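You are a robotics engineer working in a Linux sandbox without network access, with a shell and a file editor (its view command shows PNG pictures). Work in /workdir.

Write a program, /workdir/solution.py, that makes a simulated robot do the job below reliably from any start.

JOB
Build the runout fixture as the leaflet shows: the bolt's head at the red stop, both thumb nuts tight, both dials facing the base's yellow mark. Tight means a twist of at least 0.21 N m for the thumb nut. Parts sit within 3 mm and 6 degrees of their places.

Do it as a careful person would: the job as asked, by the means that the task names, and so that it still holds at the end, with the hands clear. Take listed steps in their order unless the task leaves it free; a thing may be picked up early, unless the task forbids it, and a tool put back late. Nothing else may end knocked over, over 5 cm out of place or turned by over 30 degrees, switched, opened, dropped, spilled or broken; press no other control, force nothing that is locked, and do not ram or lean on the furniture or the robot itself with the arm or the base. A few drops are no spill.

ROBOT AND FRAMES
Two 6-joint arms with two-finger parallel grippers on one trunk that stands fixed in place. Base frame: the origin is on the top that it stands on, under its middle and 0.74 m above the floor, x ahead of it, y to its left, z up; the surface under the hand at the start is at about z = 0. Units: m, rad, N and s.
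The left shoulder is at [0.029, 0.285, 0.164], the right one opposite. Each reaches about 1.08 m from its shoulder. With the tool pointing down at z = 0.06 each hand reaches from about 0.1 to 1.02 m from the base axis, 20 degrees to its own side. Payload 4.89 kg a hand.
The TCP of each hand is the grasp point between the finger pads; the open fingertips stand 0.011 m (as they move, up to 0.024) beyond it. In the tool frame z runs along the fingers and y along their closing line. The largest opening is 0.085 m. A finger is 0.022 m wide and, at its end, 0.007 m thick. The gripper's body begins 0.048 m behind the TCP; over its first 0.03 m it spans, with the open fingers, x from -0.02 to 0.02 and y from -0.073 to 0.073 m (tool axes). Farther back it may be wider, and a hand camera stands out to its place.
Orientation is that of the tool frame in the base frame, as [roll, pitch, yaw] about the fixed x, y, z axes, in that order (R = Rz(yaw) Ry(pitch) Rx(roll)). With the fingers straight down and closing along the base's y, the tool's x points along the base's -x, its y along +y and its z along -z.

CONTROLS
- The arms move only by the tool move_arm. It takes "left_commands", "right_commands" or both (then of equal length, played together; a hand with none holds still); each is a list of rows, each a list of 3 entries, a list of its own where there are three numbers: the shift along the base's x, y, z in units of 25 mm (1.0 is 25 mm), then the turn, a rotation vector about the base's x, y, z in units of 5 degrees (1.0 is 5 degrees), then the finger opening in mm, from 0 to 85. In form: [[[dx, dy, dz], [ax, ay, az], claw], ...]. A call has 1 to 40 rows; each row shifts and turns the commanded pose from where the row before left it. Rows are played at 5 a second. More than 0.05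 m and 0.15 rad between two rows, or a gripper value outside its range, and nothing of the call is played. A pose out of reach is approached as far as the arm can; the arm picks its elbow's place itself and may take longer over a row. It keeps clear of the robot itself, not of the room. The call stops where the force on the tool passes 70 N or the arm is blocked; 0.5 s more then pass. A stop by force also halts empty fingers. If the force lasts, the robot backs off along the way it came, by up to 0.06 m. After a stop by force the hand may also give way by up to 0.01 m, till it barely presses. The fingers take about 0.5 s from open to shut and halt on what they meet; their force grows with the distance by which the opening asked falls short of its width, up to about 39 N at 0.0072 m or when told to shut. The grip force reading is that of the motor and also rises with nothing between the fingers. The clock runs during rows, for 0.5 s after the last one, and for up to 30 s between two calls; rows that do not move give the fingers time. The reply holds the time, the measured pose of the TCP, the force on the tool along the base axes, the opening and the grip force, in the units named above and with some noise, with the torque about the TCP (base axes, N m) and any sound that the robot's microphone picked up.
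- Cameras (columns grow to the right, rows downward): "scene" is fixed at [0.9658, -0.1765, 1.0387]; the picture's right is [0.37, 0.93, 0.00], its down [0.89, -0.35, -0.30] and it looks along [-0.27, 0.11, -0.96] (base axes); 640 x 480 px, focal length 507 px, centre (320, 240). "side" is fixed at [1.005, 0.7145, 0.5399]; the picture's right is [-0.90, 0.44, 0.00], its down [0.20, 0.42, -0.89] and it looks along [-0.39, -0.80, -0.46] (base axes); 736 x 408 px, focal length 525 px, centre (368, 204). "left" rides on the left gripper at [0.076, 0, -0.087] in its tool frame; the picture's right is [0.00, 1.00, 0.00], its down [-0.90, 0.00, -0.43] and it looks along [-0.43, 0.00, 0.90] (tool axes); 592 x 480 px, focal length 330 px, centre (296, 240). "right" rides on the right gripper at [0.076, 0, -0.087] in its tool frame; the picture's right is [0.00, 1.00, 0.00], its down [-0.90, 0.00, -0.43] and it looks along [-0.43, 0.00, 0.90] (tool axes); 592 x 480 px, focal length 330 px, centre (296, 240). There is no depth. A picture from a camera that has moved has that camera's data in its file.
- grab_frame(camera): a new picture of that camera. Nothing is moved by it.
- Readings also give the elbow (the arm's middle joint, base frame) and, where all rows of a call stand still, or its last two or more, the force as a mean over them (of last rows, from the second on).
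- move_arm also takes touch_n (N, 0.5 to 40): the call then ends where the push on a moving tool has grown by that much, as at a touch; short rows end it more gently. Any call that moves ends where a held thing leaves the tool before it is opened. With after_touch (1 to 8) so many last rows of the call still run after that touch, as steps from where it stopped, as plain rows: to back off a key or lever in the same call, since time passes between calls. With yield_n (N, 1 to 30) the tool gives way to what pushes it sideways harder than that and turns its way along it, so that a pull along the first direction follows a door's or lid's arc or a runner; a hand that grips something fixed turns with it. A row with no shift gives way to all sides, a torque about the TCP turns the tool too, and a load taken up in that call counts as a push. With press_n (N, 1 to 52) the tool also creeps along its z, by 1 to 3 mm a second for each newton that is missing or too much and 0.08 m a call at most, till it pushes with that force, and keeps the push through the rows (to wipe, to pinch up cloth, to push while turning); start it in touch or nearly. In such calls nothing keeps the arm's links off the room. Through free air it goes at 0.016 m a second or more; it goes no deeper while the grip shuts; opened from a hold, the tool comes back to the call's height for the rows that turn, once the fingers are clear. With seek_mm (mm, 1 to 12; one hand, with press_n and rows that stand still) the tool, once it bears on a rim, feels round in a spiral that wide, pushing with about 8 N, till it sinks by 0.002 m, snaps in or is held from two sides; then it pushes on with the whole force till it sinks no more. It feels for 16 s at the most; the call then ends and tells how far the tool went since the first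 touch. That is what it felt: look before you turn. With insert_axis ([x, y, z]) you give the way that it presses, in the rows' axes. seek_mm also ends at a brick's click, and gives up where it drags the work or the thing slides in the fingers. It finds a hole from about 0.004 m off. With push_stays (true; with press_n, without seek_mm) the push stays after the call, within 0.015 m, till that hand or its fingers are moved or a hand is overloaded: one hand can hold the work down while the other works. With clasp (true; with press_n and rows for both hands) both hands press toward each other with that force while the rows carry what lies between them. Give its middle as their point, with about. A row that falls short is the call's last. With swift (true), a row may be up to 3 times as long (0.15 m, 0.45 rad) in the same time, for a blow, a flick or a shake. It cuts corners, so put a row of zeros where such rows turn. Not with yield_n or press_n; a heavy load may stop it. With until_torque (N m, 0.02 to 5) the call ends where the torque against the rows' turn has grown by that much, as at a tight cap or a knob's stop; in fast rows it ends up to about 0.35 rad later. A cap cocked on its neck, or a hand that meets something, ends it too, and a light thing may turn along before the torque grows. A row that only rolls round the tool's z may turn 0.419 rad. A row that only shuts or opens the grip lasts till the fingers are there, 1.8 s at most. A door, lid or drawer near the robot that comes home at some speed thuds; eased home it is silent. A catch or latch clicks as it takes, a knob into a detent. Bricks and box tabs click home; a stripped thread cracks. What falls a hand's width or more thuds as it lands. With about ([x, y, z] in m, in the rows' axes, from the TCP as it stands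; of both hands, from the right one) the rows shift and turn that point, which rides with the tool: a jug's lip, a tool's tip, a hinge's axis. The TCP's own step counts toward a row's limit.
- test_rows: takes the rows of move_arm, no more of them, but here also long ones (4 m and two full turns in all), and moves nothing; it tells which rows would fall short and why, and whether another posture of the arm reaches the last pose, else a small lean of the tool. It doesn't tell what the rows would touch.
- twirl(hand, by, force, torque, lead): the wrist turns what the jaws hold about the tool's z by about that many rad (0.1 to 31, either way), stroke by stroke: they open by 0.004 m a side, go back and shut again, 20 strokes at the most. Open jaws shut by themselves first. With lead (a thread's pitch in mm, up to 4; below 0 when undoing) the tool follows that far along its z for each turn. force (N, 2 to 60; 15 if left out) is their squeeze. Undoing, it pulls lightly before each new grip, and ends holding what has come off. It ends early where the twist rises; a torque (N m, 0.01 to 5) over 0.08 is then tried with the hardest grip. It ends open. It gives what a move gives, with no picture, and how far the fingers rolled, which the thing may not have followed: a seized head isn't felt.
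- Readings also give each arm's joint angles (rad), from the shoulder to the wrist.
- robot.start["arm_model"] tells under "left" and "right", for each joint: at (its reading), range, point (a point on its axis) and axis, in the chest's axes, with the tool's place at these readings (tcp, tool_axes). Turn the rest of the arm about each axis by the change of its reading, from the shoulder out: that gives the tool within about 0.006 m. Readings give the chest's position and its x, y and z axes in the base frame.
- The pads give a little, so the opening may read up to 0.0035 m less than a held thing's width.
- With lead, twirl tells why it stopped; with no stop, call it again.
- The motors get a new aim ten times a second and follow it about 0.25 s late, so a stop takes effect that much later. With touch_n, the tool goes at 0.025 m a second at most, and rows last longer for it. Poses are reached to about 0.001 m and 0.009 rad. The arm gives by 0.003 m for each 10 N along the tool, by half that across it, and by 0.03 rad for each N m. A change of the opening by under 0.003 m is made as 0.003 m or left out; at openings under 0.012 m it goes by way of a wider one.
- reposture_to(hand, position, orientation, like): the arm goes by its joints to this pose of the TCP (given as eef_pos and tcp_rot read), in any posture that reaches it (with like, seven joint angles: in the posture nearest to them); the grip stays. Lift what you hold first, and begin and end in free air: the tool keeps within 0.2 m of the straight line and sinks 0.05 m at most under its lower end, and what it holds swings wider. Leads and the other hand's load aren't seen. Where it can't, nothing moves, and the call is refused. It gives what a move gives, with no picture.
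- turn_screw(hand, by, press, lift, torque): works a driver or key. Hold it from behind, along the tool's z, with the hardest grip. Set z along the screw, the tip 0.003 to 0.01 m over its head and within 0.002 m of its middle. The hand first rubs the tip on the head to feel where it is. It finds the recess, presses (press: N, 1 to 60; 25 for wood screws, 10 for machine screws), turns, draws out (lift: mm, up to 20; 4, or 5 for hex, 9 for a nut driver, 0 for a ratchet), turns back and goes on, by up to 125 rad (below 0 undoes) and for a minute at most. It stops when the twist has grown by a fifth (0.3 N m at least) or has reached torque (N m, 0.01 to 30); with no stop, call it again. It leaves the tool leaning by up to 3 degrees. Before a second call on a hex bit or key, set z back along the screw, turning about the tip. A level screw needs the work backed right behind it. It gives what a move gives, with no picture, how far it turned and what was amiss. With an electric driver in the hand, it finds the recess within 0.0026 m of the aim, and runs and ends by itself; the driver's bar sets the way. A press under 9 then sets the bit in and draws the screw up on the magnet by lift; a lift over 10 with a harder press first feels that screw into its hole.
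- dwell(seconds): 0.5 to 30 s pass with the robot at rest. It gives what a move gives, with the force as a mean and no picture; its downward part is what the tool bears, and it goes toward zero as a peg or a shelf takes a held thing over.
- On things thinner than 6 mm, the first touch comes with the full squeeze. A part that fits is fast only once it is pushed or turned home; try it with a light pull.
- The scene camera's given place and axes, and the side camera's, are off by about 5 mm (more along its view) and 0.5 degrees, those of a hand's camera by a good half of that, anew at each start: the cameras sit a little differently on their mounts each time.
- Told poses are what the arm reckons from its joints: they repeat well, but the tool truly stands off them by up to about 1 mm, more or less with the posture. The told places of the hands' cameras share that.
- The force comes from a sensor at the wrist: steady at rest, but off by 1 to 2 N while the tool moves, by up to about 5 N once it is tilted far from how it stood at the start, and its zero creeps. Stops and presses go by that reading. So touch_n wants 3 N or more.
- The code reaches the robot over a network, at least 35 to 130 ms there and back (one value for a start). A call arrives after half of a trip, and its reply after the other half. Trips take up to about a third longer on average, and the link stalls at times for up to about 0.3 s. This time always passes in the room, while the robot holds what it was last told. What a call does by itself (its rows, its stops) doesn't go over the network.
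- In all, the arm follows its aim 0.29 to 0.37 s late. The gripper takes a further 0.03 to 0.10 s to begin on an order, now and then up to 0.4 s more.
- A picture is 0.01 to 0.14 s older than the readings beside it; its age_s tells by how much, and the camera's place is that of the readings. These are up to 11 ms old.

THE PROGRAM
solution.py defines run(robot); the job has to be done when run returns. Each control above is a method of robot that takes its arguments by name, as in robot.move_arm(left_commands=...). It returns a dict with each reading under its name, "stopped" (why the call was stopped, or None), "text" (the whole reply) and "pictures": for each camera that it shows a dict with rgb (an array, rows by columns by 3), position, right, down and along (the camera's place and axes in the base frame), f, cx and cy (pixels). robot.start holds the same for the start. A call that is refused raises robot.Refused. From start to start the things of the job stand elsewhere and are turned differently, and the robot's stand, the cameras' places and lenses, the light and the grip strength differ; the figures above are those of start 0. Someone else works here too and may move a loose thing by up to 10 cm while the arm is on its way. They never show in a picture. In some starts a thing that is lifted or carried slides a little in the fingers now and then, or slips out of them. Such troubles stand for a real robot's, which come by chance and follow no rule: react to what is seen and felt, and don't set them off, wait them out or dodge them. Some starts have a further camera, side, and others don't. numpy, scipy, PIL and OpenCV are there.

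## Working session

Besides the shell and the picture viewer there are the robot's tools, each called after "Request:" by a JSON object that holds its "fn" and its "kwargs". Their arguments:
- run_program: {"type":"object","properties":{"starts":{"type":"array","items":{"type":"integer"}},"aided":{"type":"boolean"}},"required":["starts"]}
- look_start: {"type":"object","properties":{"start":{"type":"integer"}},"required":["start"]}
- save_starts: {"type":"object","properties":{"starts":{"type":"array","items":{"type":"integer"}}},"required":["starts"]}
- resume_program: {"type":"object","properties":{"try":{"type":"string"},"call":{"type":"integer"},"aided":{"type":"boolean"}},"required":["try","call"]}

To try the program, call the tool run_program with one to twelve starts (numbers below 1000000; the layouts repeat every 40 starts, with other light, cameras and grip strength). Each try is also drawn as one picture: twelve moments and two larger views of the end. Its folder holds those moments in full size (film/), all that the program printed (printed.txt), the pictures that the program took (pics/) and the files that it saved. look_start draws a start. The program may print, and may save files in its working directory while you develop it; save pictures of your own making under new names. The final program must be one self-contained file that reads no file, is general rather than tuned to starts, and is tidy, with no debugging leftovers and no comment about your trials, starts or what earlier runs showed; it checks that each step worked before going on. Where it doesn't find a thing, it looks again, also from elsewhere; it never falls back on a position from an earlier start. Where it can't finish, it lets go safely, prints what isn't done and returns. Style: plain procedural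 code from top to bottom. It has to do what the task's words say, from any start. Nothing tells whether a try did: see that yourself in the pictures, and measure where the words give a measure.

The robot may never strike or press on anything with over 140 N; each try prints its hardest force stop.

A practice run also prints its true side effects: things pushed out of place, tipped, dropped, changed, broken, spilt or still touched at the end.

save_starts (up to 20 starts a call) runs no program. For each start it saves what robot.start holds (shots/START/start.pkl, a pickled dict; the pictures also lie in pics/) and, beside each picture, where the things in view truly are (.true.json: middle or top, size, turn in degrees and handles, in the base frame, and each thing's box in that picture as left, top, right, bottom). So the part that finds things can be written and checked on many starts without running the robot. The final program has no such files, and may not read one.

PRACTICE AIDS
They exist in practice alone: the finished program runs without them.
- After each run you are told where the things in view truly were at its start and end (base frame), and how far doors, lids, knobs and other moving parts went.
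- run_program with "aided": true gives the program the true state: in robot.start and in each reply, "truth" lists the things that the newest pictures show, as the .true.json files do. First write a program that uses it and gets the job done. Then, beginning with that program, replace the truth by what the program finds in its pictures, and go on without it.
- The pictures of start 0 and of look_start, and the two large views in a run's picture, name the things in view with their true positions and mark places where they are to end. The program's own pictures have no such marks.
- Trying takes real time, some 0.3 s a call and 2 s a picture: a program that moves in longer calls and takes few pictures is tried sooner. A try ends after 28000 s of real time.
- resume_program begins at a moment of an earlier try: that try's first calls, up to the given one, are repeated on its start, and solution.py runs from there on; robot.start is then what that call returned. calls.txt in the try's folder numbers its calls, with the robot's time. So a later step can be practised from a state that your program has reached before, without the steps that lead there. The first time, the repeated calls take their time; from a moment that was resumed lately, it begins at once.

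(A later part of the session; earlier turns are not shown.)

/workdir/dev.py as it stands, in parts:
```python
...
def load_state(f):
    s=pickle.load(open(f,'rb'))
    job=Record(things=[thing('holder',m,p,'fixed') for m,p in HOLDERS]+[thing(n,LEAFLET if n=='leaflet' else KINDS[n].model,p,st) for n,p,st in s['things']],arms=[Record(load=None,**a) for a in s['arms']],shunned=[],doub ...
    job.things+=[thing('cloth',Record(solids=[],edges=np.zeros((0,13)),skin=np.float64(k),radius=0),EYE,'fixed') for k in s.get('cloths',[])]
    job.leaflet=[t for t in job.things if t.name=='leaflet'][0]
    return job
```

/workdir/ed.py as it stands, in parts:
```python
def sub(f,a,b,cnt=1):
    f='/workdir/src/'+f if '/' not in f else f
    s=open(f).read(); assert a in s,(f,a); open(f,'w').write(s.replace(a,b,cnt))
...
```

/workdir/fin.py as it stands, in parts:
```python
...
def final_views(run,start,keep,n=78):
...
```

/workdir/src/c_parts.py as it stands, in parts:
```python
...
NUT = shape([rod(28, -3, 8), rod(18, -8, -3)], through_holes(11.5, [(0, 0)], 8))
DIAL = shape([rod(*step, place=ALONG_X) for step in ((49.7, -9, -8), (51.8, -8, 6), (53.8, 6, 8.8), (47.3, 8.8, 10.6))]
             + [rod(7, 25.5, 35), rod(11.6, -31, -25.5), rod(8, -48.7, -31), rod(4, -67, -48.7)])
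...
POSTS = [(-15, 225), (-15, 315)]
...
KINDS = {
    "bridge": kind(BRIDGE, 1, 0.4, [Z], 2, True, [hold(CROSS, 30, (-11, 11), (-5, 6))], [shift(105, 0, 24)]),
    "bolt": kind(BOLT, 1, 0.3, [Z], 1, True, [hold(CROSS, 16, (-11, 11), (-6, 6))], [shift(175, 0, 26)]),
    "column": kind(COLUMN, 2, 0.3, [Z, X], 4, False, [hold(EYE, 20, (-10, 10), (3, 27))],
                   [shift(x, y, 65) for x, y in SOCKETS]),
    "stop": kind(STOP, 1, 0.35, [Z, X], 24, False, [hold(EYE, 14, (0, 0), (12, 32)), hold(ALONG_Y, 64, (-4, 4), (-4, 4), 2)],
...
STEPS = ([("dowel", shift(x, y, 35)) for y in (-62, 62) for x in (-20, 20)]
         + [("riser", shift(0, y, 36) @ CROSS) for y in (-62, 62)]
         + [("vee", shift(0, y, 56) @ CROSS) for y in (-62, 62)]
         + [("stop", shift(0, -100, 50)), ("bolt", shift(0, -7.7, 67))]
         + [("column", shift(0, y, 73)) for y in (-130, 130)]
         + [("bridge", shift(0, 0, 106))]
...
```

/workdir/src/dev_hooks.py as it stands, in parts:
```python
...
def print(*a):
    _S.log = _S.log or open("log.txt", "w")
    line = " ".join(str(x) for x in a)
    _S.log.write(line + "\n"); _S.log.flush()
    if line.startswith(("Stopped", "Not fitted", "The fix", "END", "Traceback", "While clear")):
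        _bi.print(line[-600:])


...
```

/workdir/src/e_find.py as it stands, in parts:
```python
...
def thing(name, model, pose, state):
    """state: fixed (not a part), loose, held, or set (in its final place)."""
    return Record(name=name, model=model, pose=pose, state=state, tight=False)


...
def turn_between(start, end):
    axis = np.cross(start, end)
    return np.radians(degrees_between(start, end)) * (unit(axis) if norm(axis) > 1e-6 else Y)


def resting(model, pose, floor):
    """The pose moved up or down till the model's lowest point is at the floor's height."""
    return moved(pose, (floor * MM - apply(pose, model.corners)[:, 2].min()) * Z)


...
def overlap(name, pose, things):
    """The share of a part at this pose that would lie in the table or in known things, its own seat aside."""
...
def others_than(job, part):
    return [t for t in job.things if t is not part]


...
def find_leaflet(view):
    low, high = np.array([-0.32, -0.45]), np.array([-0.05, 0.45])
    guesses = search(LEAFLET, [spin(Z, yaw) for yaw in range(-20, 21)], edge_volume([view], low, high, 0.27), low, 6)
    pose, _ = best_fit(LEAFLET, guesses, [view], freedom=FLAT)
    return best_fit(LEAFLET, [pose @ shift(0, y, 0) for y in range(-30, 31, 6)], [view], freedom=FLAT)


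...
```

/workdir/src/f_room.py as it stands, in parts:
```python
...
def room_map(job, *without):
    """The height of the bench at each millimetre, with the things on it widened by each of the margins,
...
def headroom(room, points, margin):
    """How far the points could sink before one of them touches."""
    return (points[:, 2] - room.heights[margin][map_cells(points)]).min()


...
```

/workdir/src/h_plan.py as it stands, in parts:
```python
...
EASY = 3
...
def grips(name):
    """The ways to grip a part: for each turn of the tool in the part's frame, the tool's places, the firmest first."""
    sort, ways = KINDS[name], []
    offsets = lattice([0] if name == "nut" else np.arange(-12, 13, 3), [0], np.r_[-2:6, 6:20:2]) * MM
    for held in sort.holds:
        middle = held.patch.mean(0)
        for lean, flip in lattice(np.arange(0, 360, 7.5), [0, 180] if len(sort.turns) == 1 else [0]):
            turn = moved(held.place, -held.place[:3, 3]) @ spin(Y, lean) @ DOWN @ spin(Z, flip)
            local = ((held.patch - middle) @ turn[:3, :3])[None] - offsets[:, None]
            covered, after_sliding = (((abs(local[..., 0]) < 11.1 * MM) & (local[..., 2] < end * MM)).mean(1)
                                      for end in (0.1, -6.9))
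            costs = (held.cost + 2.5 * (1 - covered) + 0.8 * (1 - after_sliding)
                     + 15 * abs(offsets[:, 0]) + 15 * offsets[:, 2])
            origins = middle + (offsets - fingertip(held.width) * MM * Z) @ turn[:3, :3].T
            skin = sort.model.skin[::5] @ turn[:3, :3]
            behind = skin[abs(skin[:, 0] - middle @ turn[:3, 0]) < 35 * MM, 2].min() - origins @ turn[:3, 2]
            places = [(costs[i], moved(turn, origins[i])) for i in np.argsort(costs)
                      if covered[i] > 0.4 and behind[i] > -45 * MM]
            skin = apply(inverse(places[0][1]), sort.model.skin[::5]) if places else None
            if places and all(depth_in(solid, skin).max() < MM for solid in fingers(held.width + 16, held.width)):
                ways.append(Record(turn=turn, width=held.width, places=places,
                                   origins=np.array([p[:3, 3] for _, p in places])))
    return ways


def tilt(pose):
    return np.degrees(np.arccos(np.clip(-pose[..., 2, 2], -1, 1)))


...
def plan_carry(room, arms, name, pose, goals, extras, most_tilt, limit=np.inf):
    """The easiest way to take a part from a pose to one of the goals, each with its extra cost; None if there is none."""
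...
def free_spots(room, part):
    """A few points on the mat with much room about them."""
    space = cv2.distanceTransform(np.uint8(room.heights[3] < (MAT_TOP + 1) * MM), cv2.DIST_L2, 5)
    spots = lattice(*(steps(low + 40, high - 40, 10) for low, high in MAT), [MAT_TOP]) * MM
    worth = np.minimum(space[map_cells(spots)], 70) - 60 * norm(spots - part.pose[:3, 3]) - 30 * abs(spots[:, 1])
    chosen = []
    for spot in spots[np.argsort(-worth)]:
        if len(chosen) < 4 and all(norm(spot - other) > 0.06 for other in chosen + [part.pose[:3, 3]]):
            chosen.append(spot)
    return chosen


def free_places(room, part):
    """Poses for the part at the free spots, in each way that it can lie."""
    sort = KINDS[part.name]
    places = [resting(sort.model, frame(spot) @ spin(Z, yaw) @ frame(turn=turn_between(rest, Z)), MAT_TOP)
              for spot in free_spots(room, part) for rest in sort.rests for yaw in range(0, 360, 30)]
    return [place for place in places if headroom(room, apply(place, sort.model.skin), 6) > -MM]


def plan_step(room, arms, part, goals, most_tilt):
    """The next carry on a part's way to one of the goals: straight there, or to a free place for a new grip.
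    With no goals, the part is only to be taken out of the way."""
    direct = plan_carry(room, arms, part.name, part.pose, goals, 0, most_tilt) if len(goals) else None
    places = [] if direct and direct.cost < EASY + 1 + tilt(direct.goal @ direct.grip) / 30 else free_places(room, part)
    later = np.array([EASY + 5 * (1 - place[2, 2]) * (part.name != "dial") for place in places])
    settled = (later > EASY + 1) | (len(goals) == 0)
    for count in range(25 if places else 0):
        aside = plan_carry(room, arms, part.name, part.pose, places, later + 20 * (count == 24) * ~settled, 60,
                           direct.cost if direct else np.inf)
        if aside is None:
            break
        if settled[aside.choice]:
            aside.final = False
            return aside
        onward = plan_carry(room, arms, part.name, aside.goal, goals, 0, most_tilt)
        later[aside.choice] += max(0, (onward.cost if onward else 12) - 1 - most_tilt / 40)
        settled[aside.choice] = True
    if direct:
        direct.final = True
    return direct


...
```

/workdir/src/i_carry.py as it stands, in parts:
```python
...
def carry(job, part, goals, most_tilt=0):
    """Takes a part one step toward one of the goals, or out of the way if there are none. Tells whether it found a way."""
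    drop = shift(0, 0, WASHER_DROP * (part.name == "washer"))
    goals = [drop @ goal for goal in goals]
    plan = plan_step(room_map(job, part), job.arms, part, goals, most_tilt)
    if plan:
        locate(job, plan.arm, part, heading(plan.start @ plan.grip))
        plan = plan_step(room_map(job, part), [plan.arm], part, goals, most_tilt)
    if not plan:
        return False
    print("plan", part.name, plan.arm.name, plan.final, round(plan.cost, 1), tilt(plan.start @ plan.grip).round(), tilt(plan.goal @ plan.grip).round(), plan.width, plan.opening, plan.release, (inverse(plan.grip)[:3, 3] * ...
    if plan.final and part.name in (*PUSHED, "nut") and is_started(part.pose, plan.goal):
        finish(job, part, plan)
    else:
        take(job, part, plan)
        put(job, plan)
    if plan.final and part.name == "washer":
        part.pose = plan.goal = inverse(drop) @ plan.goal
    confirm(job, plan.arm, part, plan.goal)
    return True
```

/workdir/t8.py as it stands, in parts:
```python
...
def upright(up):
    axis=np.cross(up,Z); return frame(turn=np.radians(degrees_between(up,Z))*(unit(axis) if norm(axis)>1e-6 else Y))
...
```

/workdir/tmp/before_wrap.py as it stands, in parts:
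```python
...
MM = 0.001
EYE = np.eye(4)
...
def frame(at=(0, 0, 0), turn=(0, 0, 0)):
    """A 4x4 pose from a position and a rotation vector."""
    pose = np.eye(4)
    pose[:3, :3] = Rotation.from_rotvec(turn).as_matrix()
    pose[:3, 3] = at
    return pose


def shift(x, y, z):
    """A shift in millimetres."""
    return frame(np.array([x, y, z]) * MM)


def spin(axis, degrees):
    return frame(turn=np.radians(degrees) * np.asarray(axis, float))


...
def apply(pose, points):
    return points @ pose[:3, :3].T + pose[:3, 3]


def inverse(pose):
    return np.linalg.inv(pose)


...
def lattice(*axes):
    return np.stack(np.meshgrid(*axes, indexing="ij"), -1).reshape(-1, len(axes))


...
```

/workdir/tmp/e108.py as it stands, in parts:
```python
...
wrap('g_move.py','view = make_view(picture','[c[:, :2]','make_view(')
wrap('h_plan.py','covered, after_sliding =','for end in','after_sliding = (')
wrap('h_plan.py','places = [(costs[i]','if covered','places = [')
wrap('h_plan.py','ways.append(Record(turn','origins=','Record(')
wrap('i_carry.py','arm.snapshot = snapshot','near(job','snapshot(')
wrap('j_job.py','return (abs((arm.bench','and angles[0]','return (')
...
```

```bash
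cd /workdir; cat src/f_room.py; cat t57.py
```

```text
# ---------------------------------------------------------------- room for the hand and the arm

MAP_LOW, MAP_SIZE = np.array([-0.5, -0.85]), (950, 1700)
MARGINS = (12, 6, 3, 1)


def map_cells(points):
    index = np.clip(np.rint((points[:, :2] - MAP_LOW) / MM).astype(int), 0, np.array(MAP_SIZE) - 1)
    return index[:, 0], index[:, 1]


def room_map(job, *without):
    """The height of the bench at each millimetre, with the things on it widened by each of the margins,
    and points on all that stands high enough to meet an arm. A part that is being looked for counts where it last was,
    and while a column is missing both sockets count as filled."""
    heights, tall = np.zeros(MAP_SIZE, np.float32), [-Z]
    standing = [t for t in job.things if t.state != "held" and not any(t is other for other in without)]
    if job.things and missing(job, "column"):
        standing += [thing("column", COLUMN, home, "loose") for home in KINDS["column"].homes]
    for other in standing + job.doubted[-1:] * bool(job.searches):
        points = apply(other.pose, other.model.skin)
        np.maximum.at(heights, map_cells(points), points[:, 2].astype(np.float32))
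        tall.append(points[points[:, 2] > 0.03][::11])
    discs = {m: cv2.getStructuringElement(cv2.MORPH_ELLIPSE if m > 1 else cv2.MORPH_RECT, (2 * m + 1,) * 2) for m in MARGINS}
    wide = {margin: cv2.dilate(heights, disc) for margin, disc in discs.items()}
    return Record(heights=wide, tall=cKDTree(np.vstack(tall)), shunned=job.shunned, known={})


def headroom(room, points, margin):
    """How far the points could sink before one of them touches."""
    return (points[:, 2] - room.heights[margin][map_cells(points)]).min()


def failures(room, arm, pose):
    """How often something has gone wrong with this hand at, above or below about this pose."""
    gaps = [gap(pose, other) for name, other in room.shunned if name == arm.name]
    return sum(norm(by[:2]) < 0.02 and norm(turn) < 0.35 for by, turn in gaps)


def fingertip(width):
    """How far the fingertips stand beyond the TCP at this opening, in millimetres."""
    return np.sqrt(57.5 ** 2 - (width / 2 - 5.5) ** 2) - 33


@lru_cache(None)
def fingers(opening, shut):
    """The solids that the fingers sweep between two openings (mm), in the tool frame."""
    inner, outer, tip, root = shut / 2, opening / 2, fingertip(shut), fingertip(opening)
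    link = [(inner + 1, tip - 38), (7, -85), (70, -92), (max(68, outer + 32), -62),
            (outer + 32, tip - 45), (outer + 14, tip - 38)]
    return [solid for side in (EYE, spin(Z, 180)) for solid in (
        block((-11, 11), (inner, outer + 7), (root - 37.5, tip), place=side, skin=2.5, pitch=99),
        block((-9, 9), (inner, outer + 14), (root - 42, tip - 6), place=side, skin=3.5, pitch=99),
        prism(cv2.convexHull(np.float32(link))[:, 0], -19, 19, side @ ALONG_X, skin=5, pitch=99))]


PALM = np.vstack([solid.skin for solid in (
    prism([(22, -48), (-22, -48), (-42, -82), (42, -82)], -20, 20, ALONG_X, skin=5), rod(78, -190, -85, skin=8),
    block((-53, -30), (-14, 14), (-122, -80), skin=5), block((35, 100), (-17, 17), (-120, -78), skin=5))])
HAND_CORNERS = np.vstack([lattice([-20, 20], [-75, 75], [-90, -50]), lattice([-11, 11], [-50, 50], [11]),
                          lattice([-53, 100], [-17, 17], [-120, -78]), lattice([-35, 35], [-35, 35], [-190])]) * MM


@lru_cache(None)
def hand_points(opening, shut):
    return np.vstack([PALM] + [solid.skin for solid in fingers(opening, shut)])


def joint_frames(arm, angles):
    """How each joint has moved the rest of the arm, in the bench frame."""
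    frames = [inverse(arm.bench) @ arm.chest]
    for point, axis, turn in zip(arm.points, arm.axes, angles - arm.zero):
        step = frame(turn=axis * turn)
        step[:3, 3] = point - step[:3, :3] @ point
        frames.append(frames[-1] @ step)
    return np.array(frames[1:])


def joint_lines(arm, frames):
    return (np.einsum("nij,nj->ni", frames[:, :3, :3], arm.points) + frames[:, :3, 3],
            np.einsum("nij,nj->ni", frames[:, :3, :3], arm.axes))


def solve(arm, pose):
    """The joint angles for a tool pose in the arm's usual posture, or None."""
    angles = arm.zero.copy()
    for _ in range(30):
        frames = joint_frames(arm, angles)
        tool = frames[-1] @ arm.tool
        error = np.concatenate(gap(tool, pose))
        points, axes = joint_lines(arm, frames)
        if norm(error) < 2e-3:
            angles[-1] = (angles[-1] + np.pi) % (2 * np.pi) - np.pi
            inside = (angles > arm.ranges[:, 0] + 0.1) & (angles < arm.ranges[:, 1] - 0.1)
            return angles if (inside | (norm(axes) == 0)).all() else None
        if abs(error[3:] @ axes[-1]) > 0.5:
            angles[-1] += error[3:] @ axes[-1]
            continue
        slopes = np.c_[np.cross(axes, tool[:3, 3] - points), axes]
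        step = slopes @ np.linalg.solve(slopes.T @ slopes + 1e-4 * np.eye(6), error)
        angles[:-1] = np.clip(angles + step / max(1, abs(step).max() / 0.4), *arm.ranges.T)[:-1]
        angles[-1] += step[-1] / max(1, abs(step).max() / 0.4)
    return None


def arm_clearance(arm, room, angles):
    """The least distance from the arm's links to the table and the things on it, or from the hand to its own shoulder."""
    frames = joint_frames(arm, angles)
    points, axes = joint_lines(arm, frames)
    elbow = points[3] + (points[1] - points[3]) @ axes[1] * axes[1]
    wrist = points[6] + (points[5] - points[6]) @ axes[6] * axes[6]
    shoulder = points[1] + 0.03 * unit(points[1] - points[0])
    links = [(shoulder, shoulder, 0.065), (points[1], elbow, 0.05), (elbow, points[3], 0.06), (points[3], points[4], 0.045),
             (points[4], points[5], 0.048), (points[5], wrist, 0.048)]
    centres = np.vstack([np.linspace(a, b, 20) for a, b, _ in links])
    outer = np.minimum(room.tall.query(centres)[0], centres[:, 2] - 0.03) - np.repeat([link[2] for link in links], 20)
    inner = norm(apply(frames[-1] @ arm.tool, HAND_CORNERS)[:, None, :2]
                 - np.linspace(points[0], points[1], 6)[:, :2]) - 0.086
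    return min(outer.min(), inner.min())


# Monte Carlo: can a part lying at a random place among the holders be gripped?
from dev import *
job=load_state(sys.argv[1]); N=int(sys.argv[2])
base=[t for t in job.things if t.state=='fixed']
rng=np.random.default_rng(1)
H=[t for t in base if t.name=='holder'][1:]
for name in sys.argv[3:]:
    sort=KINDS[name]; n=0; bad=[]; costs=[]; t0=time.time()
    while n<N:
        h=H[rng.integers(1,len(H))]
        at=h.pose[:3,3]*1000+rng.normal(size=3)*[1,1,0]*(sort.model.radius*1000*.7+12); at[2]=0
        rest=sort.rests[rng.integers(len(sort.rests))] if rng.random()<.5 else sort.rests[0]
        p=resting(sort.model,shift(*at)@spin(Z,rng.uniform(0,360))@frame(turn=turn_between(rest,Z)),10)
        if not(-60<at[0]<200 and abs(at[1])<345): continue
        pts=apply(p,sort.model.skin[::3])
        if any(depth_in(s,apply(inverse(t.pose),pts)).max()>-0.0003 for t in near(H,p[:3,3],sort.model.radius) for s in t.model.solids): continue
        n+=1
        part=thing(name,sort.model,p,'loose'); job.things=base+[part]
        goal=[s for s in STEPS if s[0]==name][-1][1]
        if name=='dial':
            pl=plan_step(room_map(job,part),job.arms,part,[post@turn for post in sort.homes for turn in (EYE,spin(Z,180))],60)
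        else: pl=plan_step(room_map(job,part),job.arms,part,[goal@turn for turn in sort.turns],0)
        if pl is None: bad.append((at.round()[:2].tolist(),np.round(p[2,:3]).tolist(),round(np.degrees(np.arctan2(p[1,1],p[0,1]))),hampered(job,part)))
        else: costs.append(pl.cost)
    print(name,'none',len(bad),'of',N,'cost pct',np.percentile(costs,[50,90,100]),round(time.time()-t0),bad,flush=True)
```

Request:
{"fn": "save_starts", "kwargs": {"starts": [142,139]}}

```text
shots/142: start.pkl, pics/000_scene.true.json, pics/000_right.true.json, pics/000_left.true.json, pics/000_side.true.json
shots/139: start.pkl, pics/000_scene.true.json, pics/000_right.true.json, pics/000_left.true.json, pics/000_side.true.json
```

```bash
cd /workdir; cat > t83.py <<'E'
from fin import *
job,V=final_views('040_start142',142,lambda c:c<8 or 506<c<512)
leaf=find_leaflet(V[1])[0]
things=[(n,g,'set') for n,g in STEPS[:16]]+[('leaflet',leaf,'fixed')]
things+=[('dial',shift(x,y,81),'loose') for x,y in POSTS]
st=dict(calls=506,things=things,cloths=[],searches=[],doubted=[],shunned=[],home=job.arms[0].bench@leaf,arms=[{k:v for k,v in vars(a).items() if k!='load'} for a in job.arms])
pickle.dump(st,open('tmp/state142.pkl','wb')); print(leaf[:3,3]*1000, [a.bench[:3,3] for a in job.arms])
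E
python t83.py
cat > t84.py <<'E'
from dev import *
job=load_state('tmp/state142.pkl')
for at in (150,330),(130,-290):
  part=thing('nut',NUT,resting(NUT,shift(*at,0)@spin(Y,180),10),'loose'); job.things=[t for t in job.things if t.name!='nut' or t.state=='set']+[part]
  room=room_map(job,part); P=free_places(room,part)
  print(at,len(P),[round(p[2,2]) for p in P].count(0))
  for up in (1,0,-1):
    Q=[p for p in P if round(p[2,2])==up]
    for mt in (60,):
        pl=plan_carry(room,job.arms,'nut',part.pose,Q,0,mt)
        print(up,len(Q),pl and (round(pl.cost,2),tilt(pl.start@pl.grip),tilt(pl.goal@pl.grip),pl.goal[:3,3]*1000,inverse(pl.grip)[:3,3]*1000))
for w in grips('nut'): print(round(tilt(w.turn)),round(w.places[0][0],2),len(w.places),end=' | ')
E
python t84.py
```

```text
[-97.5  -9.8   0. ] [array([ 0.4, -0.1, -0. ]), array([ 0.4, -0.1,  0. ])]
(150, 330) 144 48
1 48 None
0 48 None
-1 48 (np.float64(1.08), np.float64(0.0), np.float64(0.00011459665254114654), array([173. , 119.3,  18. ]), array([-0. ,  0. , 17.4]))
(130, -290) 144 48
1 48 None
0 48 None
-1 48 (np.float64(1.69), np.float64(0.0), np.float64(0.00011459665254114654), array([  65.1, -278.2,   18. ]), array([-0. ,  0. , 17.4]))
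0 0.21 14 | 8 0.21 14 | 15 0.21 14 | 23 0.18 14 | 30 0.18 14 | 37 0.18 14 | 45 0.18 14 | 52 0.18 14 | 60 0.15 13 | 68 0.15 13 | 75 0.15 13 | 82 0.12 13 | 90 0.12 13 | 98 0.12 13 | 105 0.15 13 | 112 0.15 13 | 120 0.15 13 | 128 0.18 14 | 135 0.18 14 | 142 0.18 14 | 150 0.18 14 | 158 0.18 14 | 165 0.21 14 | 172 0.21 14 | 180 0.21 14 | 172 0.21 14 | 165 0.21 14 | 158 0.18 14 | 150 0.18 14 | 143 0.18 14 | 135 0.18 14 | 128 0.18 14 | 120 0.15 13 | 112 0.15 13 | 105 0.15 13 | 98 0.12 13 | 90 0.12 13 | 83 0.12 13 | 75 0.15 13 | 68 0.15 13 | 60 0.15 13 | 53 0.18 14 | 45 0.18 14 | 38 0.18 14 | 30 0.18 14 | 23 0.18 14 | 15 0.21 14 | 8 0.21 14 | 
```

```bash
cd /workdir; free -m; nproc; cat /sys/fs/cgroup/memory.max 2>/dev/null; cat ed.py; cp -r src src_bak12
cat > tmp/e112.py <<'E'
from ed import *
sub('h_plan.py','''    offsets = lattice([0] if name == "nut" else np.arange(-12, 13, 3), [0], np.r_[-2:6, 6:20:2]) * MM
    for held in sort.holds:
        middle = held.patch.mean(0)
        for lean, flip in lattice(np.arange(0, 360, 7.5), [0, 180] if len(sort.turns) == 1 else [0]):
''','''    for held in sort.holds:
        middle = held.patch.mean(0)
        for lean, flip in lattice(np.arange(0, 360, 7.5), [0, 180] if len(sort.turns) == 1 else [0]):
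            on_axis = name == "nut" and not 90 < lean < 270
            offsets = lattice([0] if on_axis else np.arange(-12, 13, 3), [0], np.r_[-2:6, 6:20:2]) * MM
''')
E
head -20 tmp/e111.py
```

```text
               total        used        free      shared  buff/cache   available
Mem:            3984         410        3353          13         491        3574
Swap:              0           0           0
2
def sub(f,a,b,cnt=1):
    f='/workdir/src/'+f if '/' not in f else f
    s=open(f).read(); assert a in s,(f,a); open(f,'w').write(s.replace(a,b,cnt))
def between(f,a,b,new):
    f='/workdir/src/'+f if '/' not in f else f
    s=open(f).read(); i=s.index(a); j=s.index(b,i+1) if b else len(s); open(f,'w').write(s[:i]+new+s[j:])
from ed import *
sub('c_parts.py','''CROSS = spin(Z, 90)
''','''CROSS = spin(Z, 90)
ASKEW_ON_PEG = [spin(Z, yaw) @ shift(5, 0, -1.5) @ spin(Y, 30) for yaw in range(0, 360, 45)]
''')
sub('c_parts.py','''(-3.5, 2))], [shift(x, y, 20) for x, y in PEGS]),
''','''(-3.5, 2))],
                   [shift(x, y, 20) @ way for x, y in PEGS for way in [EYE] + ASKEW_ON_PEG]),
''')
```

```bash
cd /workdir; PYTHONPATH=. python tmp/e112.py; python t84.py | head -8
cat > t85.py <<'E'
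# chains of plans from every way of lying to the goal
from dev import *
job=load_state(sys.argv[1]); N=int(sys.argv[2]); rng=np.random.default_rng(int(sys.argv[3]))
fixed=[t for t in job.things if t.state=='fixed']
dials=[thing('dial',DIAL,shift(x,y,81),'loose') for x,y in POSTS]
for name in sys.argv[4:]:
  sort=KINDS[name]; k=[i for i,s in enumerate(STEPS) if s[0]==name][-1]; goal=STEPS[k][1]
  done=[thing(n,KINDS[n].model,g,'set') for n,g in STEPS[:k]]
  later=[thing(n,KINDS[n].model,h,'loose') for n in ('bridge','bolt','column','stop') if n!=name and n not in [s[0] for s in STEPS[:k]] for h in KINDS[n].homes]
  if name=='column': later=[t for t in later if t.name!='column']
  rests=list(sort.rests)+{'stop':[-Z],'bridge':[X],'riser':[Y],'washer':[],'column':[]}.get(name,[])
  for rest in rests:
    for rep in range(N):
        base=fixed+done+later+(dials if name!='dial' else dials[:1])
        job.things=base; room=room_map(job)
        for _ in range(500):
            at=[rng.uniform(-40,190),rng.uniform(-330,330),0]
            p=resting(sort.model,shift(*at)@spin(Z,rng.uniform(0,360))@frame(turn=turn_between(rest,Z)),10)
            if headroom(room,apply(p,sort.model.skin),12)>-MM: break
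        part=thing(name,sort.model,p,'loose'); job.things=base+[part]; out=[]; t0=time.time()
        for step in range(6):
            if name=='dial' and part.pose[2,2]<.9:
                goals,mt=[post@turn for post in sort.homes if overlap('dial',post,others_than(job,part))<.04 for turn in (EYE,spin(Z,180))],60
            else: goals,mt=[shift(0,0,6*(name=='washer'))@goal@turn for turn in sort.turns],0
            pl=plan_step(room_map(job,part),job.arms,part,goals,mt)
            if pl is None: out.append('NONE'); break
            part.pose=pl.goal; out.append(f'{pl.arm.name[0]} {pl.cost:.1f} t{tilt(pl.start@pl.grip):.0f}>{tilt(pl.goal@pl.grip):.0f} up{np.round(pl.goal[2,:3]).astype(int).tolist()}')
            if pl.final and mt==0: out.append('OK'); break
        else: out.append('LOOP')
        print(name,rest,np.round(at[:2]),' | '.join(out),round(time.time()-t0),flush=True)
E
(timeout 500 python t85.py tmp/state142.pkl 3 1 nut vee > tmp/c1.txt &  timeout 500 python t85.py tmp/state142.pkl 2 1 column stop riser dowel washer bolt bridge dial > tmp/c2.txt; wait); cat tmp/c1.txt tmp/c2.txt
```

```text
(150, 330) 144 48
1 48 None
0 48 (np.float64(4.05), np.float64(45.00000000000003), np.float64(45.00000000008998), array([ 55.3, 318. ,  24.1]), array([ 4.2,  0. , 22.1]))
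-1 48 (np.float64(1.08), np.float64(0.0), np.float64(0.00011459665254114654), array([173. , 119.3,  18. ]), array([-0. ,  0. , 17.4]))
(130, -290) 144 48
1 48 None
0 48 (np.float64(4.3), np.float64(45.000000000000014), np.float64(45.00000000008998), array([  65.1, -278.2,   24.1]), array([ 4.2,  0. , 22.1]))
-1 48 (np.float64(1.69), np.float64(0.0), np.float64(0.00011459665254114654), array([  65.1, -278.2,   18. ]), array([-0. ,  0. , 17.4]))
nut [0. 0. 1.] [ 78. 297.] l 0.5 t0>0 up[0, 0, 1] | OK 1
nut [0. 0. 1.] [ 178. -124.] r 0.5 t0>0 up[0, 0, 1] | OK 0
nut [0. 0. 1.] [ 36. 190.] l 2.1 t0>0 up[0, 0, 1] | OK 1
nut [1. 0. 0.] [  64. -242.] r 8.5 t0>0 up[1, 0, 0] | l 7.1 t37>52 up[0, 0, 1] | r 0.5 t0>0 up[0, 0, 1] | OK 3
nut [1. 0. 0.] [181. 148.] l 8.2 t40>52 up[0, 0, 1] | l 0.5 t0>0 up[0, 0, 1] | OK 2
nut [1. 0. 0.] [  24. -224.] r 8.2 t0>0 up[1, 0, 0] | r 8.1 t0>0 up[1, 0, 0] | r 8.1 t0>0 up[1, 0, 0] | r 8.1 t0>0 up[1, 0, 0] | r 8.1 t0>0 up[1, 0, 0] | r 8.1 t0>0 up[1, 0, 0] | LOOP 4
nut [-0. -0. -1.] [  79. -254.] r 12.3 t45>45 up[1, 0, 0] | r 8.3 t0>0 up[1, 0, 0] | r 8.2 t0>0 up[1, 0, 0] | r 8.2 t0>0 up[1, 0, 0] | r 8.2 t0>0 up[1, 0, 0] | r 8.2 t0>0 up[1, 0, 0] | LOOP 6
nut [-0. -0. -1.] [  96. -158.] r 12.3 t45>45 up[1, 0, 0] | r 8.3 t8>8 up[1, 0, 0] | r 8.2 t0>0 up[1, 0, 0] | r 8.2 t0>0 up[1, 0, 0] | r 8.2 t0>0 up[1, 0, 0] | r 8.2 t0>0 up[1, 0, 0] | LOOP 7
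nut [-0. -0. -1.] [77.  7.] r 12.4 t30>60 up[1, 0, 0] | r 8.4 t8>8 up[1, 0, 0] | r 8.3 t0>0 up[1, 0, 0] | r 8.3 t0>0 up[1, 0, 0] | r 8.3 t0>0 up[1, 0, 0] | r 8.3 t0>0 up[1, 0, 0] | LOOP 6
vee [0. 0. 1.] [  23. -325.] r 1.2 t0>0 up[0, 0, 1] | OK 1
vee [0. 0. 1.] [ 151. -289.] r 1.4 t0>0 up[0, 0, 1] | OK 0
vee [0. 0. 1.] [ 121. -245.] r 0.7 t0>0 up[0, 0, 1] | OK 0
vee [1. 0. 0.] [ 155. -248.] r 6.2 t37>53 up[0, 0, 1] | r 0.7 t0>0 up[0, 0, 1] | OK 2
vee [1. 0. 0.] [ 74. 311.] l 8.9 t0>0 up[1, 0, 0] | l 6.0 t37>53 up[0, 0, 1] | l 0.7 t0>0 up[0, 0, 1] | OK 2
vee [1. 0. 0.] [ 168. -319.] r 9.8 t8>8 up[1, 0, 0] | r 8.6 t0>0 up[1, 0, 0] | r 8.7 t8>8 up[1, 0, 0] | r 8.7 t8>8 up[1, 0, 0] | r 8.7 t8>8 up[1, 0, 0] | r 8.7 t8>8 up[1, 0, 0] | LOOP 4
vee [-0. -0. -1.] [  26. -266.] r 13.1 t38>53 up[1, 0, 0] | r 8.6 t8>8 up[1, 0, 0] | r 8.6 t8>8 up[1, 0, 0] | r 8.6 t8>8 up[1, 0, 0] | r 8.6 t8>8 up[1, 0, 0] | r 8.6 t8>8 up[1, 0, 0] | LOOP 5
vee [-0. -0. -1.] [  49. -317.] r 10.6 t38>53 up[0, 1, 0] | r 8.4 t0>0 up[0, 1, 0] | r 8.4 t0>0 up[0, 1, 0] | r 8.4 t0>0 up[0, 1, 0] | r 8.4 t0>0 up[0, 1, 0] | r 8.4 t0>0 up[0, 1, 0] | LOOP 3
vee [-0. -0. -1.] [ 150. -289.] r 10.5 t38>53 up[0, 1, 0] | r 8.4 t0>0 up[0, 1, 0] | r 8.4 t0>0 up[0, 1, 0] | r 8.4 t0>0 up[0, 1, 0] | r 8.4 t0>0 up[0, 1, 0] | r 8.4 t0>0 up[0, 1, 0] | LOOP 3
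vee [0. 1. 0.] [ 134. -287.] r 8.9 t8>8 up[0, 1, 0] | r 8.6 t0>0 up[0, 1, 0] | r 8.5 t0>0 up[0, 1, 0] | r 8.5 t0>0 up[0, 1, 0] | r 8.5 t0>0 up[0, 1, 0] | r 8.5 t0>0 up[0, 1, 0] | LOOP 3
vee [0. 1. 0.] [  44. -291.] r 8.4 t0>0 up[0, 1, 0] | r 8.3 t0>0 up[0, 1, 0] | r 8.3 t0>0 up[0, 1, 0] | r 8.3 t0>0 up[0, 1, 0] | r 8.3 t0>0 up[0, 1, 0] | r 8.3 t0>0 up[0, 1, 0] | LOOP 2
vee [0. 1. 0.] [ 132. -246.] r 8.3 t0>0 up[0, 1, 0] | r 8.3 t0>0 up[0, 1, 0] | r 8.3 t0>0 up[0, 1, 0] | r 8.3 t0>0 up[0, 1, 0] | r 8.3 t0>0 up[0, 1, 0] | r 8.3 t0>0 up[0, 1, 0] | LOOP 2
column [0. 0. 1.] [ 78. 297.] l 0.5 t0>0 up[0, 0, 1] | OK 0
column [0. 0. 1.] [ 178. -124.] r 0.4 t0>0 up[0, 0, 1] | OK 0
column [1. 0. 0.] [  23. -325.] r 6.8 t45>45 up[0, 0, 1] | r 0.5 t0>0 up[0, 0, 1] | OK 1
column [1. 0. 0.] [ 151. -289.] r 6.8 t37>53 up[0, 0, 1] | r 0.4 t0>0 up[0, 0, 1] | OK 1
stop [0. 0. 1.] [ 121. -245.] r 0.4 t0>0 up[0, 0, 1] | OK 1
stop [0. 0. 1.] [ 155. -248.] r 0.4 t0>0 up[0, 0, 1] | OK 0
stop [1. 0. 0.] [ 168. -319.] r 10.5 t15>15 up[1, 0, 0] | r 9.4 t8>8 up[1, 0, 0] | r 9.1 t8>8 up[1, 0, 0] | r 9.1 t0>0 up[1, 0, 0] | r 9.0 t0>0 up[1, 0, 0] | r 9.1 t8>8 up[1, 0, 0] | LOOP 7
stop [1. 0. 0.] [ 190. -157.] r 7.1 t37>53 up[0, 0, 1] | r 0.4 t0>0 up[0, 0, 1] | OK 3
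stop [-0. -0. -1.] [ 49. 192.] NONE 2
stop [-0. -0. -1.] [158. 153.] l 12.2 t30>60 up[1, 0, 0] | l 9.4 t15>0 up[1, 0, 0] | l 7.5 t30>60 up[0, 0, 1] | l 0.4 t0>0 up[0, 0, 1] | OK 6
riser [0. 0. 1.] [  26. -266.] r 0.7 t0>0 up[0, 0, 1] | OK 1
riser [0. 0. 1.] [  49. -317.] r 1.2 t0>0 up[0, 0, 1] | OK 0
riser [1. 0. 0.] [ 150. -289.] r 9.3 t0>0 up[1, 0, 0] | r 7.9 t30>60 up[0, 0, 1] | r 0.8 t0>0 up[0, 0, 1] | OK 3
riser [1. 0. 0.] [ 134. -287.] r 7.7 t30>60 up[0, 0, 1] | r 0.6 t0>0 up[0, 0, 1] | OK 2
riser [0. 1. 0.] [  44. -291.] r 7.9 t30>60 up[0, 0, 1] | r 0.9 t0>0 up[0, 0, 1] | OK 1
riser [0. 1. 0.] [ 132. -246.] r 7.9 t30>60 up[0, 0, 1] | r 0.9 t0>0 up[0, 0, 1] | OK 1
dowel [0. 0. 1.] [  9. 184.] l 0.7 t0>0 up[0, 0, 1] | OK 1
dowel [0. 0. 1.] [ 152. -296.] r 1.0 t0>0 up[0, 0, 1] | OK 1
dowel [1. 0. 0.] [  58. -249.] r 8.9 t0>0 up[1, 0, 0] | r 8.8 t0>0 up[1, 0, 0] | r 8.8 t0>0 up[1, 0, 0] | r 8.8 t0>0 up[1, 0, 0] | r 8.8 t0>0 up[1, 0, 0] | r 8.8 t0>0 up[1, 0, 0] | LOOP 12
dowel [1. 0. 0.] [127. 243.] l 8.1 t60>30 up[0, 0, 1] | l 0.3 t0>0 up[0, 0, 1] | OK 3
washer [0. 0. 1.] [117. -40.] r 2.3 t0>0 up[0, 0, 1] | OK 1
washer [0. 0. 1.] [ 123. -127.] r 2.3 t0>0 up[0, 0, 1] | OK 1
bolt [0. 0. 1.] [124. 306.] l 0.5 t0>0 up[0, 0, 1] | OK 1
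bolt [0. 0. 1.] [ 188. -302.] NONE 1
bridge [0. 0. 1.] [  14. -307.] r 1.2 t0>0 up[0, 0, 1] | OK 0
bridge [0. 0. 1.] [  60. -328.] r 1.6 t0>0 up[0, 0, 1] | OK 0
bridge [1. 0. 0.] [189. 301.] NONE 0
bridge [1. 0. 0.] [ 115. -289.] NONE 0
dial [1. 0. 0.] [  76. -279.] r 3.9 t37>58 up[0, 0, 1] | l -0.5 t0>0 up[0, 0, 1] | OK 3
dial [1. 0. 0.] [134. 136.] l 3.2 t45>47 up[0, 0, 1] | l -0.5 t0>0 up[0, 0, 1] | OK 1
dial [-1. -0. -0.] [  61. -299.] r 2.9 t45>45 up[0, 0, 1] | l -0.5 t0>0 up[0, 0, 1] | OK 1
dial [-1. -0. -0.] [ 140. -251.] r 2.9 t45>45 up[0, 0, 1] | l -0.5 t0>0 up[0, 0, 1] | OK 1
```

```bash
cd /workdir; grep -n "def thing" -A4 src/*.py; cat > tmp/e113.py <<'E'
from ed import *
sub('h_plan.py','''    later = np.array([EASY + 5 * (1 - place[2, 2]) * (part.name != "dial") for place in places])
''','''    later = np.array([EASY + 5 * (1 + len(part.detours)) * (1 - place[2, 2]) * (part.name != "dial") for place in places])
''')
sub('h_plan.py','''    With no goals, the part is only to be taken out of the way."""
''','''    With no goals, the part is only to be taken out of the way. Each detour made raises the worth of getting it upright."""
''')
sub('h_plan.py','''    """A few points on the mat with much room about them."""
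''','''    """A few points on the mat with much room about them, away from where the part is and has lately been laid."""
''')
sub('h_plan.py','''for other in chosen + [part.pose[:3, 3]]):''','''for other in chosen + [part.pose[:3, 3]] + part.detours[-4:]):''')
sub('i_carry.py','''    if plan.final and part.name == "washer":
''','''    if not plan.final:
        part.detours.append(plan.goal[:3, 3])
    elif part.name == "washer":
''')
E
PYTHONPATH=. python tmp/e113.py
```

```text
src/e_find.py:9:def thing(name, model, pose, state):
src/e_find.py-10-    """state: fixed (not a part), loose, held, or set (in its final place)."""
src/e_find.py-11-    return Record(name=name, model=model, pose=pose, state=state, tight=False)
src/e_find.py-12-
src/e_find.py-13-
```

```bash
cd /workdir; cat > tmp/e114.py <<'E'
from ed import *
sub('e_find.py','''or set (in its final place)."""
    return Record(name=name, model=model, pose=pose, state=state, tight=False)''','''or set (in its final place). detours: where it has been laid aside."""
    return Record(name=name, model=model, pose=pose, state=state, tight=False, detours=[])''')
sub('/workdir/t85.py','''part.pose=pl.goal; ''','''part.pose=pl.goal; part.detours.append(pl.goal[:3,3]); ''')
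E
PYTHONPATH=. python tmp/e114.py
(timeout 500 python t85.py tmp/state142.pkl 4 1 nut vee > tmp/c1.txt &  timeout 500 python t85.py tmp/state142.pkl 4 1 column stop riser dowel dial > tmp/c2.txt; wait); cat tmp/c1.txt tmp/c2.txt | grep -v "\[0. 0. 1.\]"
```

```text
nut [1. 0. 0.] [181. 148.] l 8.2 t40>52 up[0, 0, 1] | l 0.5 t0>0 up[0, 0, 1] | OK 3
nut [1. 0. 0.] [  24. -224.] r 8.2 t0>0 up[1, 0, 0] | l 11.5 t37>53 up[0, 0, 1] | l 0.5 t0>0 up[0, 0, 1] | OK 2
nut [1. 0. 0.] [  79. -254.] r 7.0 t45>45 up[0, 0, 1] | r 0.9 t0>0 up[0, 0, 1] | OK 2
nut [1. 0. 0.] [  96. -158.] r 8.2 t0>0 up[1, 0, 0] | r 13.2 t0>0 up[1, 0, 0] | r 8.1 t37>53 up[0, 0, 1] | l 0.5 t0>0 up[0, 0, 1] | OK 3
nut [-0. -0. -1.] [77.  7.] r 12.4 t30>60 up[1, 0, 0] | r 13.4 t8>8 up[1, 0, 0] | r 18.3 t0>0 up[1, 0, 0] | r 6.9 t45>45 up[0, 0, 1] | r 0.7 t0>0 up[0, 0, 1] | OK 6
nut [-0. -0. -1.] [   4. -276.] r 12.6 t38>53 up[1, 0, 0] | r 6.9 t45>45 up[0, 0, 1] | r 0.6 t0>0 up[0, 0, 1] | OK 4
nut [-0. -0. -1.] [  23. -325.] r 12.4 t45>45 up[1, 0, 0] | r 6.9 t45>45 up[0, 0, 1] | r 0.6 t0>0 up[0, 0, 1] | OK 4
nut [-0. -0. -1.] [ 151. -289.] r 12.3 t45>45 up[1, 0, 0] | r 13.2 t0>0 up[1, 0, 0] | l 9.7 t40>53 up[0, 0, 1] | l 0.5 t0>0 up[0, 0, 1] | OK 4
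vee [1. 0. 0.] [  26. -266.] r 7.4 t37>53 up[0, 0, 1] | r 0.5 t0>0 up[0, 0, 1] | OK 3
vee [1. 0. 0.] [  49. -317.] r 8.7 t8>8 up[1, 0, 0] | r 13.6 t0>0 up[1, 0, 0] | r 18.7 t8>8 up[1, 0, 0] | r 23.6 t8>8 up[1, 0, 0] | r 28.6 t8>8 up[1, 0, 0] | r 33.5 t0>0 up[1, 0, 0] | LOOP 4
vee [1. 0. 0.] [ 150. -289.] r 9.3 t0>0 up[1, 0, 0] | r 13.5 t0>0 up[1, 0, 0] | l 14.8 t30>60 up[0, 0, 1] | r 1.2 t0>0 up[0, 0, 1] | OK 3
vee [1. 0. 0.] [ 134. -287.] r 9.0 t8>8 up[1, 0, 0] | r 13.5 t0>0 up[1, 0, 0] | r 18.6 t0>0 up[1, 0, 0] | r 23.7 t0>0 up[1, 0, 0] | l 6.0 t45>45 up[0, 0, 1] | l 0.7 t0>0 up[0, 0, 1] | OK 4
vee [-0. -0. -1.] [  44. -291.] r 11.7 t30>60 up[0, 1, 0] | r 13.5 t0>0 up[0, 1, 0] | r 18.5 t0>0 up[0, 1, 0] | r 9.5 t30>60 up[0, 0, 1] | r 1.3 t0>0 up[0, 0, 1] | OK 4
vee [-0. -0. -1.] [ 132. -246.] r 11.6 t30>60 up[0, 1, 0] | r 13.5 t8>8 up[0, 1, 0] | r 18.4 t0>0 up[0, 1, 0] | r 9.2 t30>60 up[0, 0, 1] | r 0.8 t0>0 up[0, 0, 1] | OK 4
vee [-0. -0. -1.] [ 152. -296.] r 11.8 t30>60 up[1, 0, 0] | r 13.6 t8>8 up[1, 0, 0] | r 18.6 t8>8 up[1, 0, 0] | r 23.6 t8>8 up[1, 0, 0] | r 28.6 t8>8 up[1, 0, 0] | r 33.5 t0>0 up[1, 0, 0] | LOOP 4
vee [-0. -0. -1.] [ 26. 295.] r 12.4 t30>60 up[1, 0, 0] | r 13.6 t0>0 up[1, 0, 0] | r 18.7 t8>8 up[1, 0, 0] | r 23.8 t8>8 up[1, 0, 0] | r 29.0 t8>8 up[1, 0, 0] | r 33.9 t8>8 up[1, 0, 0] | LOOP 5
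vee [0. 1. 0.] [ 26. 306.] l 6.6 t60>30 up[0, 0, 1] | l 0.7 t0>0 up[0, 0, 1] | OK 1
vee [0. 1. 0.] [124. 306.] l 8.3 t0>0 up[0, 1, 0] | l 8.5 t30>60 up[0, 0, 1] | l 0.5 t0>0 up[0, 0, 1] | OK 2
vee [0. 1. 0.] [ 35. 294.] l 10.1 t37>53 up[0, 0, 1] | l 0.8 t0>0 up[0, 0, 1] | OK 3
vee [0. 1. 0.] [ 188. -302.] r 9.4 t0>0 up[0, 1, 0] | r 13.3 t0>0 up[0, 1, 0] | l 15.7 t30>60 up[0, 0, 1] | r 0.7 t0>0 up[0, 0, 1] | OK 3
column [1. 0. 0.] [  23. -325.] r 6.8 t45>45 up[0, 0, 1] | r 0.5 t0>0 up[0, 0, 1] | OK 1
column [1. 0. 0.] [ 151. -289.] r 6.8 t37>53 up[0, 0, 1] | r 0.4 t0>0 up[0, 0, 1] | OK 1
column [1. 0. 0.] [ 168. -319.] r 10.8 t15>15 up[1, 0, 0] | r 14.8 t0>0 up[1, 0, 0] | r 19.2 t0>0 up[1, 0, 0] | l 6.7 t45>45 up[0, 0, 1] | l 0.4 t0>0 up[0, 0, 1] | OK 2
column [1. 0. 0.] [  26. -266.] r 6.9 t30>60 up[0, 0, 1] | r 0.4 t0>0 up[0, 0, 1] | OK 2
stop [1. 0. 0.] [ 134. -287.] r 9.4 t8>8 up[1, 0, 0] | r 14.0 t0>0 up[1, 0, 0] | r 19.0 t0>0 up[1, 0, 0] | l 7.1 t30>60 up[0, 0, 1] | l 0.4 t0>0 up[0, 0, 1] | OK 6
stop [1. 0. 0.] [  44. -291.] r 7.1 t37>52 up[0, 0, 1] | r 0.4 t0>0 up[0, 0, 1] | OK 2
stop [1. 0. 0.] [ 152. -296.] r 7.1 t37>53 up[0, 0, 1] | r 0.4 t0>0 up[0, 0, 1] | OK 3
stop [1. 0. 0.] [  58. -249.] r 8.9 t0>0 up[1, 0, 0] | r 7.0 t37>53 up[0, 0, 1] | r 0.5 t0>0 up[0, 0, 1] | OK 4
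stop [-0. -0. -1.] [ 101. -165.] r 13.2 t30>60 up[1, 0, 0] | r 14.1 t8>8 up[1, 0, 0] | r 19.1 t8>8 up[1, 0, 0] | r 24.0 t0>0 up[1, 0, 0] | l 7.1 t30>60 up[0, 0, 1] | l 0.4 t0>0 up[0, 0, 1] | OK 7
stop [-0. -0. -1.] [147. -22.] NONE 1
stop [-0. -0. -1.] [ 26. 295.] l 12.4 t30>60 up[1, 0, 0] | l 7.0 t37>53 up[0, 0, 1] | l 0.4 t0>0 up[0, 0, 1] | OK 4
stop [-0. -0. -1.] [127. 243.] l 12.4 t30>60 up[1, 0, 0] | l 7.0 t37>53 up[0, 0, 1] | l 0.4 t0>0 up[0, 0, 1] | OK 4
riser [1. 0. 0.] [  40. -275.] r 7.2 t52>37 up[0, 0, 1] | r 0.9 t0>0 up[0, 0, 1] | OK 2
riser [1. 0. 0.] [  60. -328.] r 7.2 t60>30 up[0, 0, 1] | r 0.8 t0>0 up[0, 0, 1] | OK 2
riser [1. 0. 0.] [  46. -253.] r 8.8 t7>8 up[1, 0, 0] | r 7.2 t53>37 up[0, 0, 1] | r 0.8 t0>0 up[0, 0, 1] | OK 5
riser [1. 0. 0.] [189. 301.] l 7.0 t60>30 up[0, 0, 1] | l 0.8 t0>0 up[0, 0, 1] | OK 2
riser [0. 1. 0.] [ 64. 280.] l 10.5 t30>60 up[0, 0, 1] | l 0.9 t0>0 up[0, 0, 1] | OK 2
riser [0. 1. 0.] [ 137. -258.] r 7.3 t45>45 up[0, 0, 1] | r 0.9 t0>0 up[0, 0, 1] | OK 3
riser [0. 1. 0.] [ 115. -289.] r 8.2 t30>60 up[0, 0, 1] | r 1.0 t0>0 up[0, 0, 1] | OK 2
riser [0. 1. 0.] [  76. -279.] r 7.1 t60>30 up[0, 0, 1] | r 0.6 t0>0 up[0, 0, 1] | OK 3
dowel [1. 0. 0.] [  61. -299.] r 7.2 t45>45 up[0, 0, 1] | r 0.5 t0>0 up[0, 0, 1] | OK 3
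dowel [1. 0. 0.] [ 140. -251.] r 7.1 t45>45 up[0, 0, 1] | r 0.3 t0>0 up[0, 0, 1] | OK 3
dowel [1. 0. 0.] [ 49. 251.] l 9.9 t15>0 up[1, 0, 0] | l 7.0 t45>45 up[0, 0, 1] | l 0.3 t0>0 up[0, 0, 1] | OK 5
dowel [1. 0. 0.] [ 141. -294.] r 7.1 t45>45 up[0, 0, 1] | r 0.3 t0>0 up[0, 0, 1] | OK 3
dial [1. 0. 0.] [  45. -244.] r 4.6 t37>58 up[0, 0, 1] | l -0.1 t0>0 up[0, 0, 1] | OK 3
dial [1. 0. 0.] [  82. -290.] r 3.4 t37>54 up[0, 0, 1] | l -0.1 t0>0 up[0, 0, 1] | OK 1
dial [1. 0. 0.] [102. -37.] r 5.4 t0>0 up[1, 0, 0] | l 3.1 t45>45 up[0, 0, 1] | l -0.4 t0>0 up[0, 0, 1] | OK 26
dial [1. 0. 0.] [ 45. 240.] l 3.5 t45>47 up[0, 0, 1] | l -0.4 t0>0 up[0, 0, 1] | OK 1
dial [-1. -0. -0.] [ 176. -318.] r 5.6 t8>8 up[-1, 0, 0] | l 2.9 t45>47 up[0, 0, 1] | l -0.5 t0>0 up[0, 0, 1] | OK 24
dial [-1. -0. -0.] [122.  30.] l 4.6 t30>60 up[0, 0, 1] | l -0.4 t0>0 up[0, 0, 1] | OK 1
dial [-1. -0. -0.] [  23. -295.] r 4.4 t0>0 up[-1, 0, 0] | l 2.9 t45>47 up[0, 0, 1] | l -0.5 t0>0 up[0, 0, 1] | OK 19
dial [-1. -0. -0.] [105. 330.] l 3.0 t45>45 up[0, 0, 1] | l -0.3 t0>0 up[0, 0, 1] | OK 1
```

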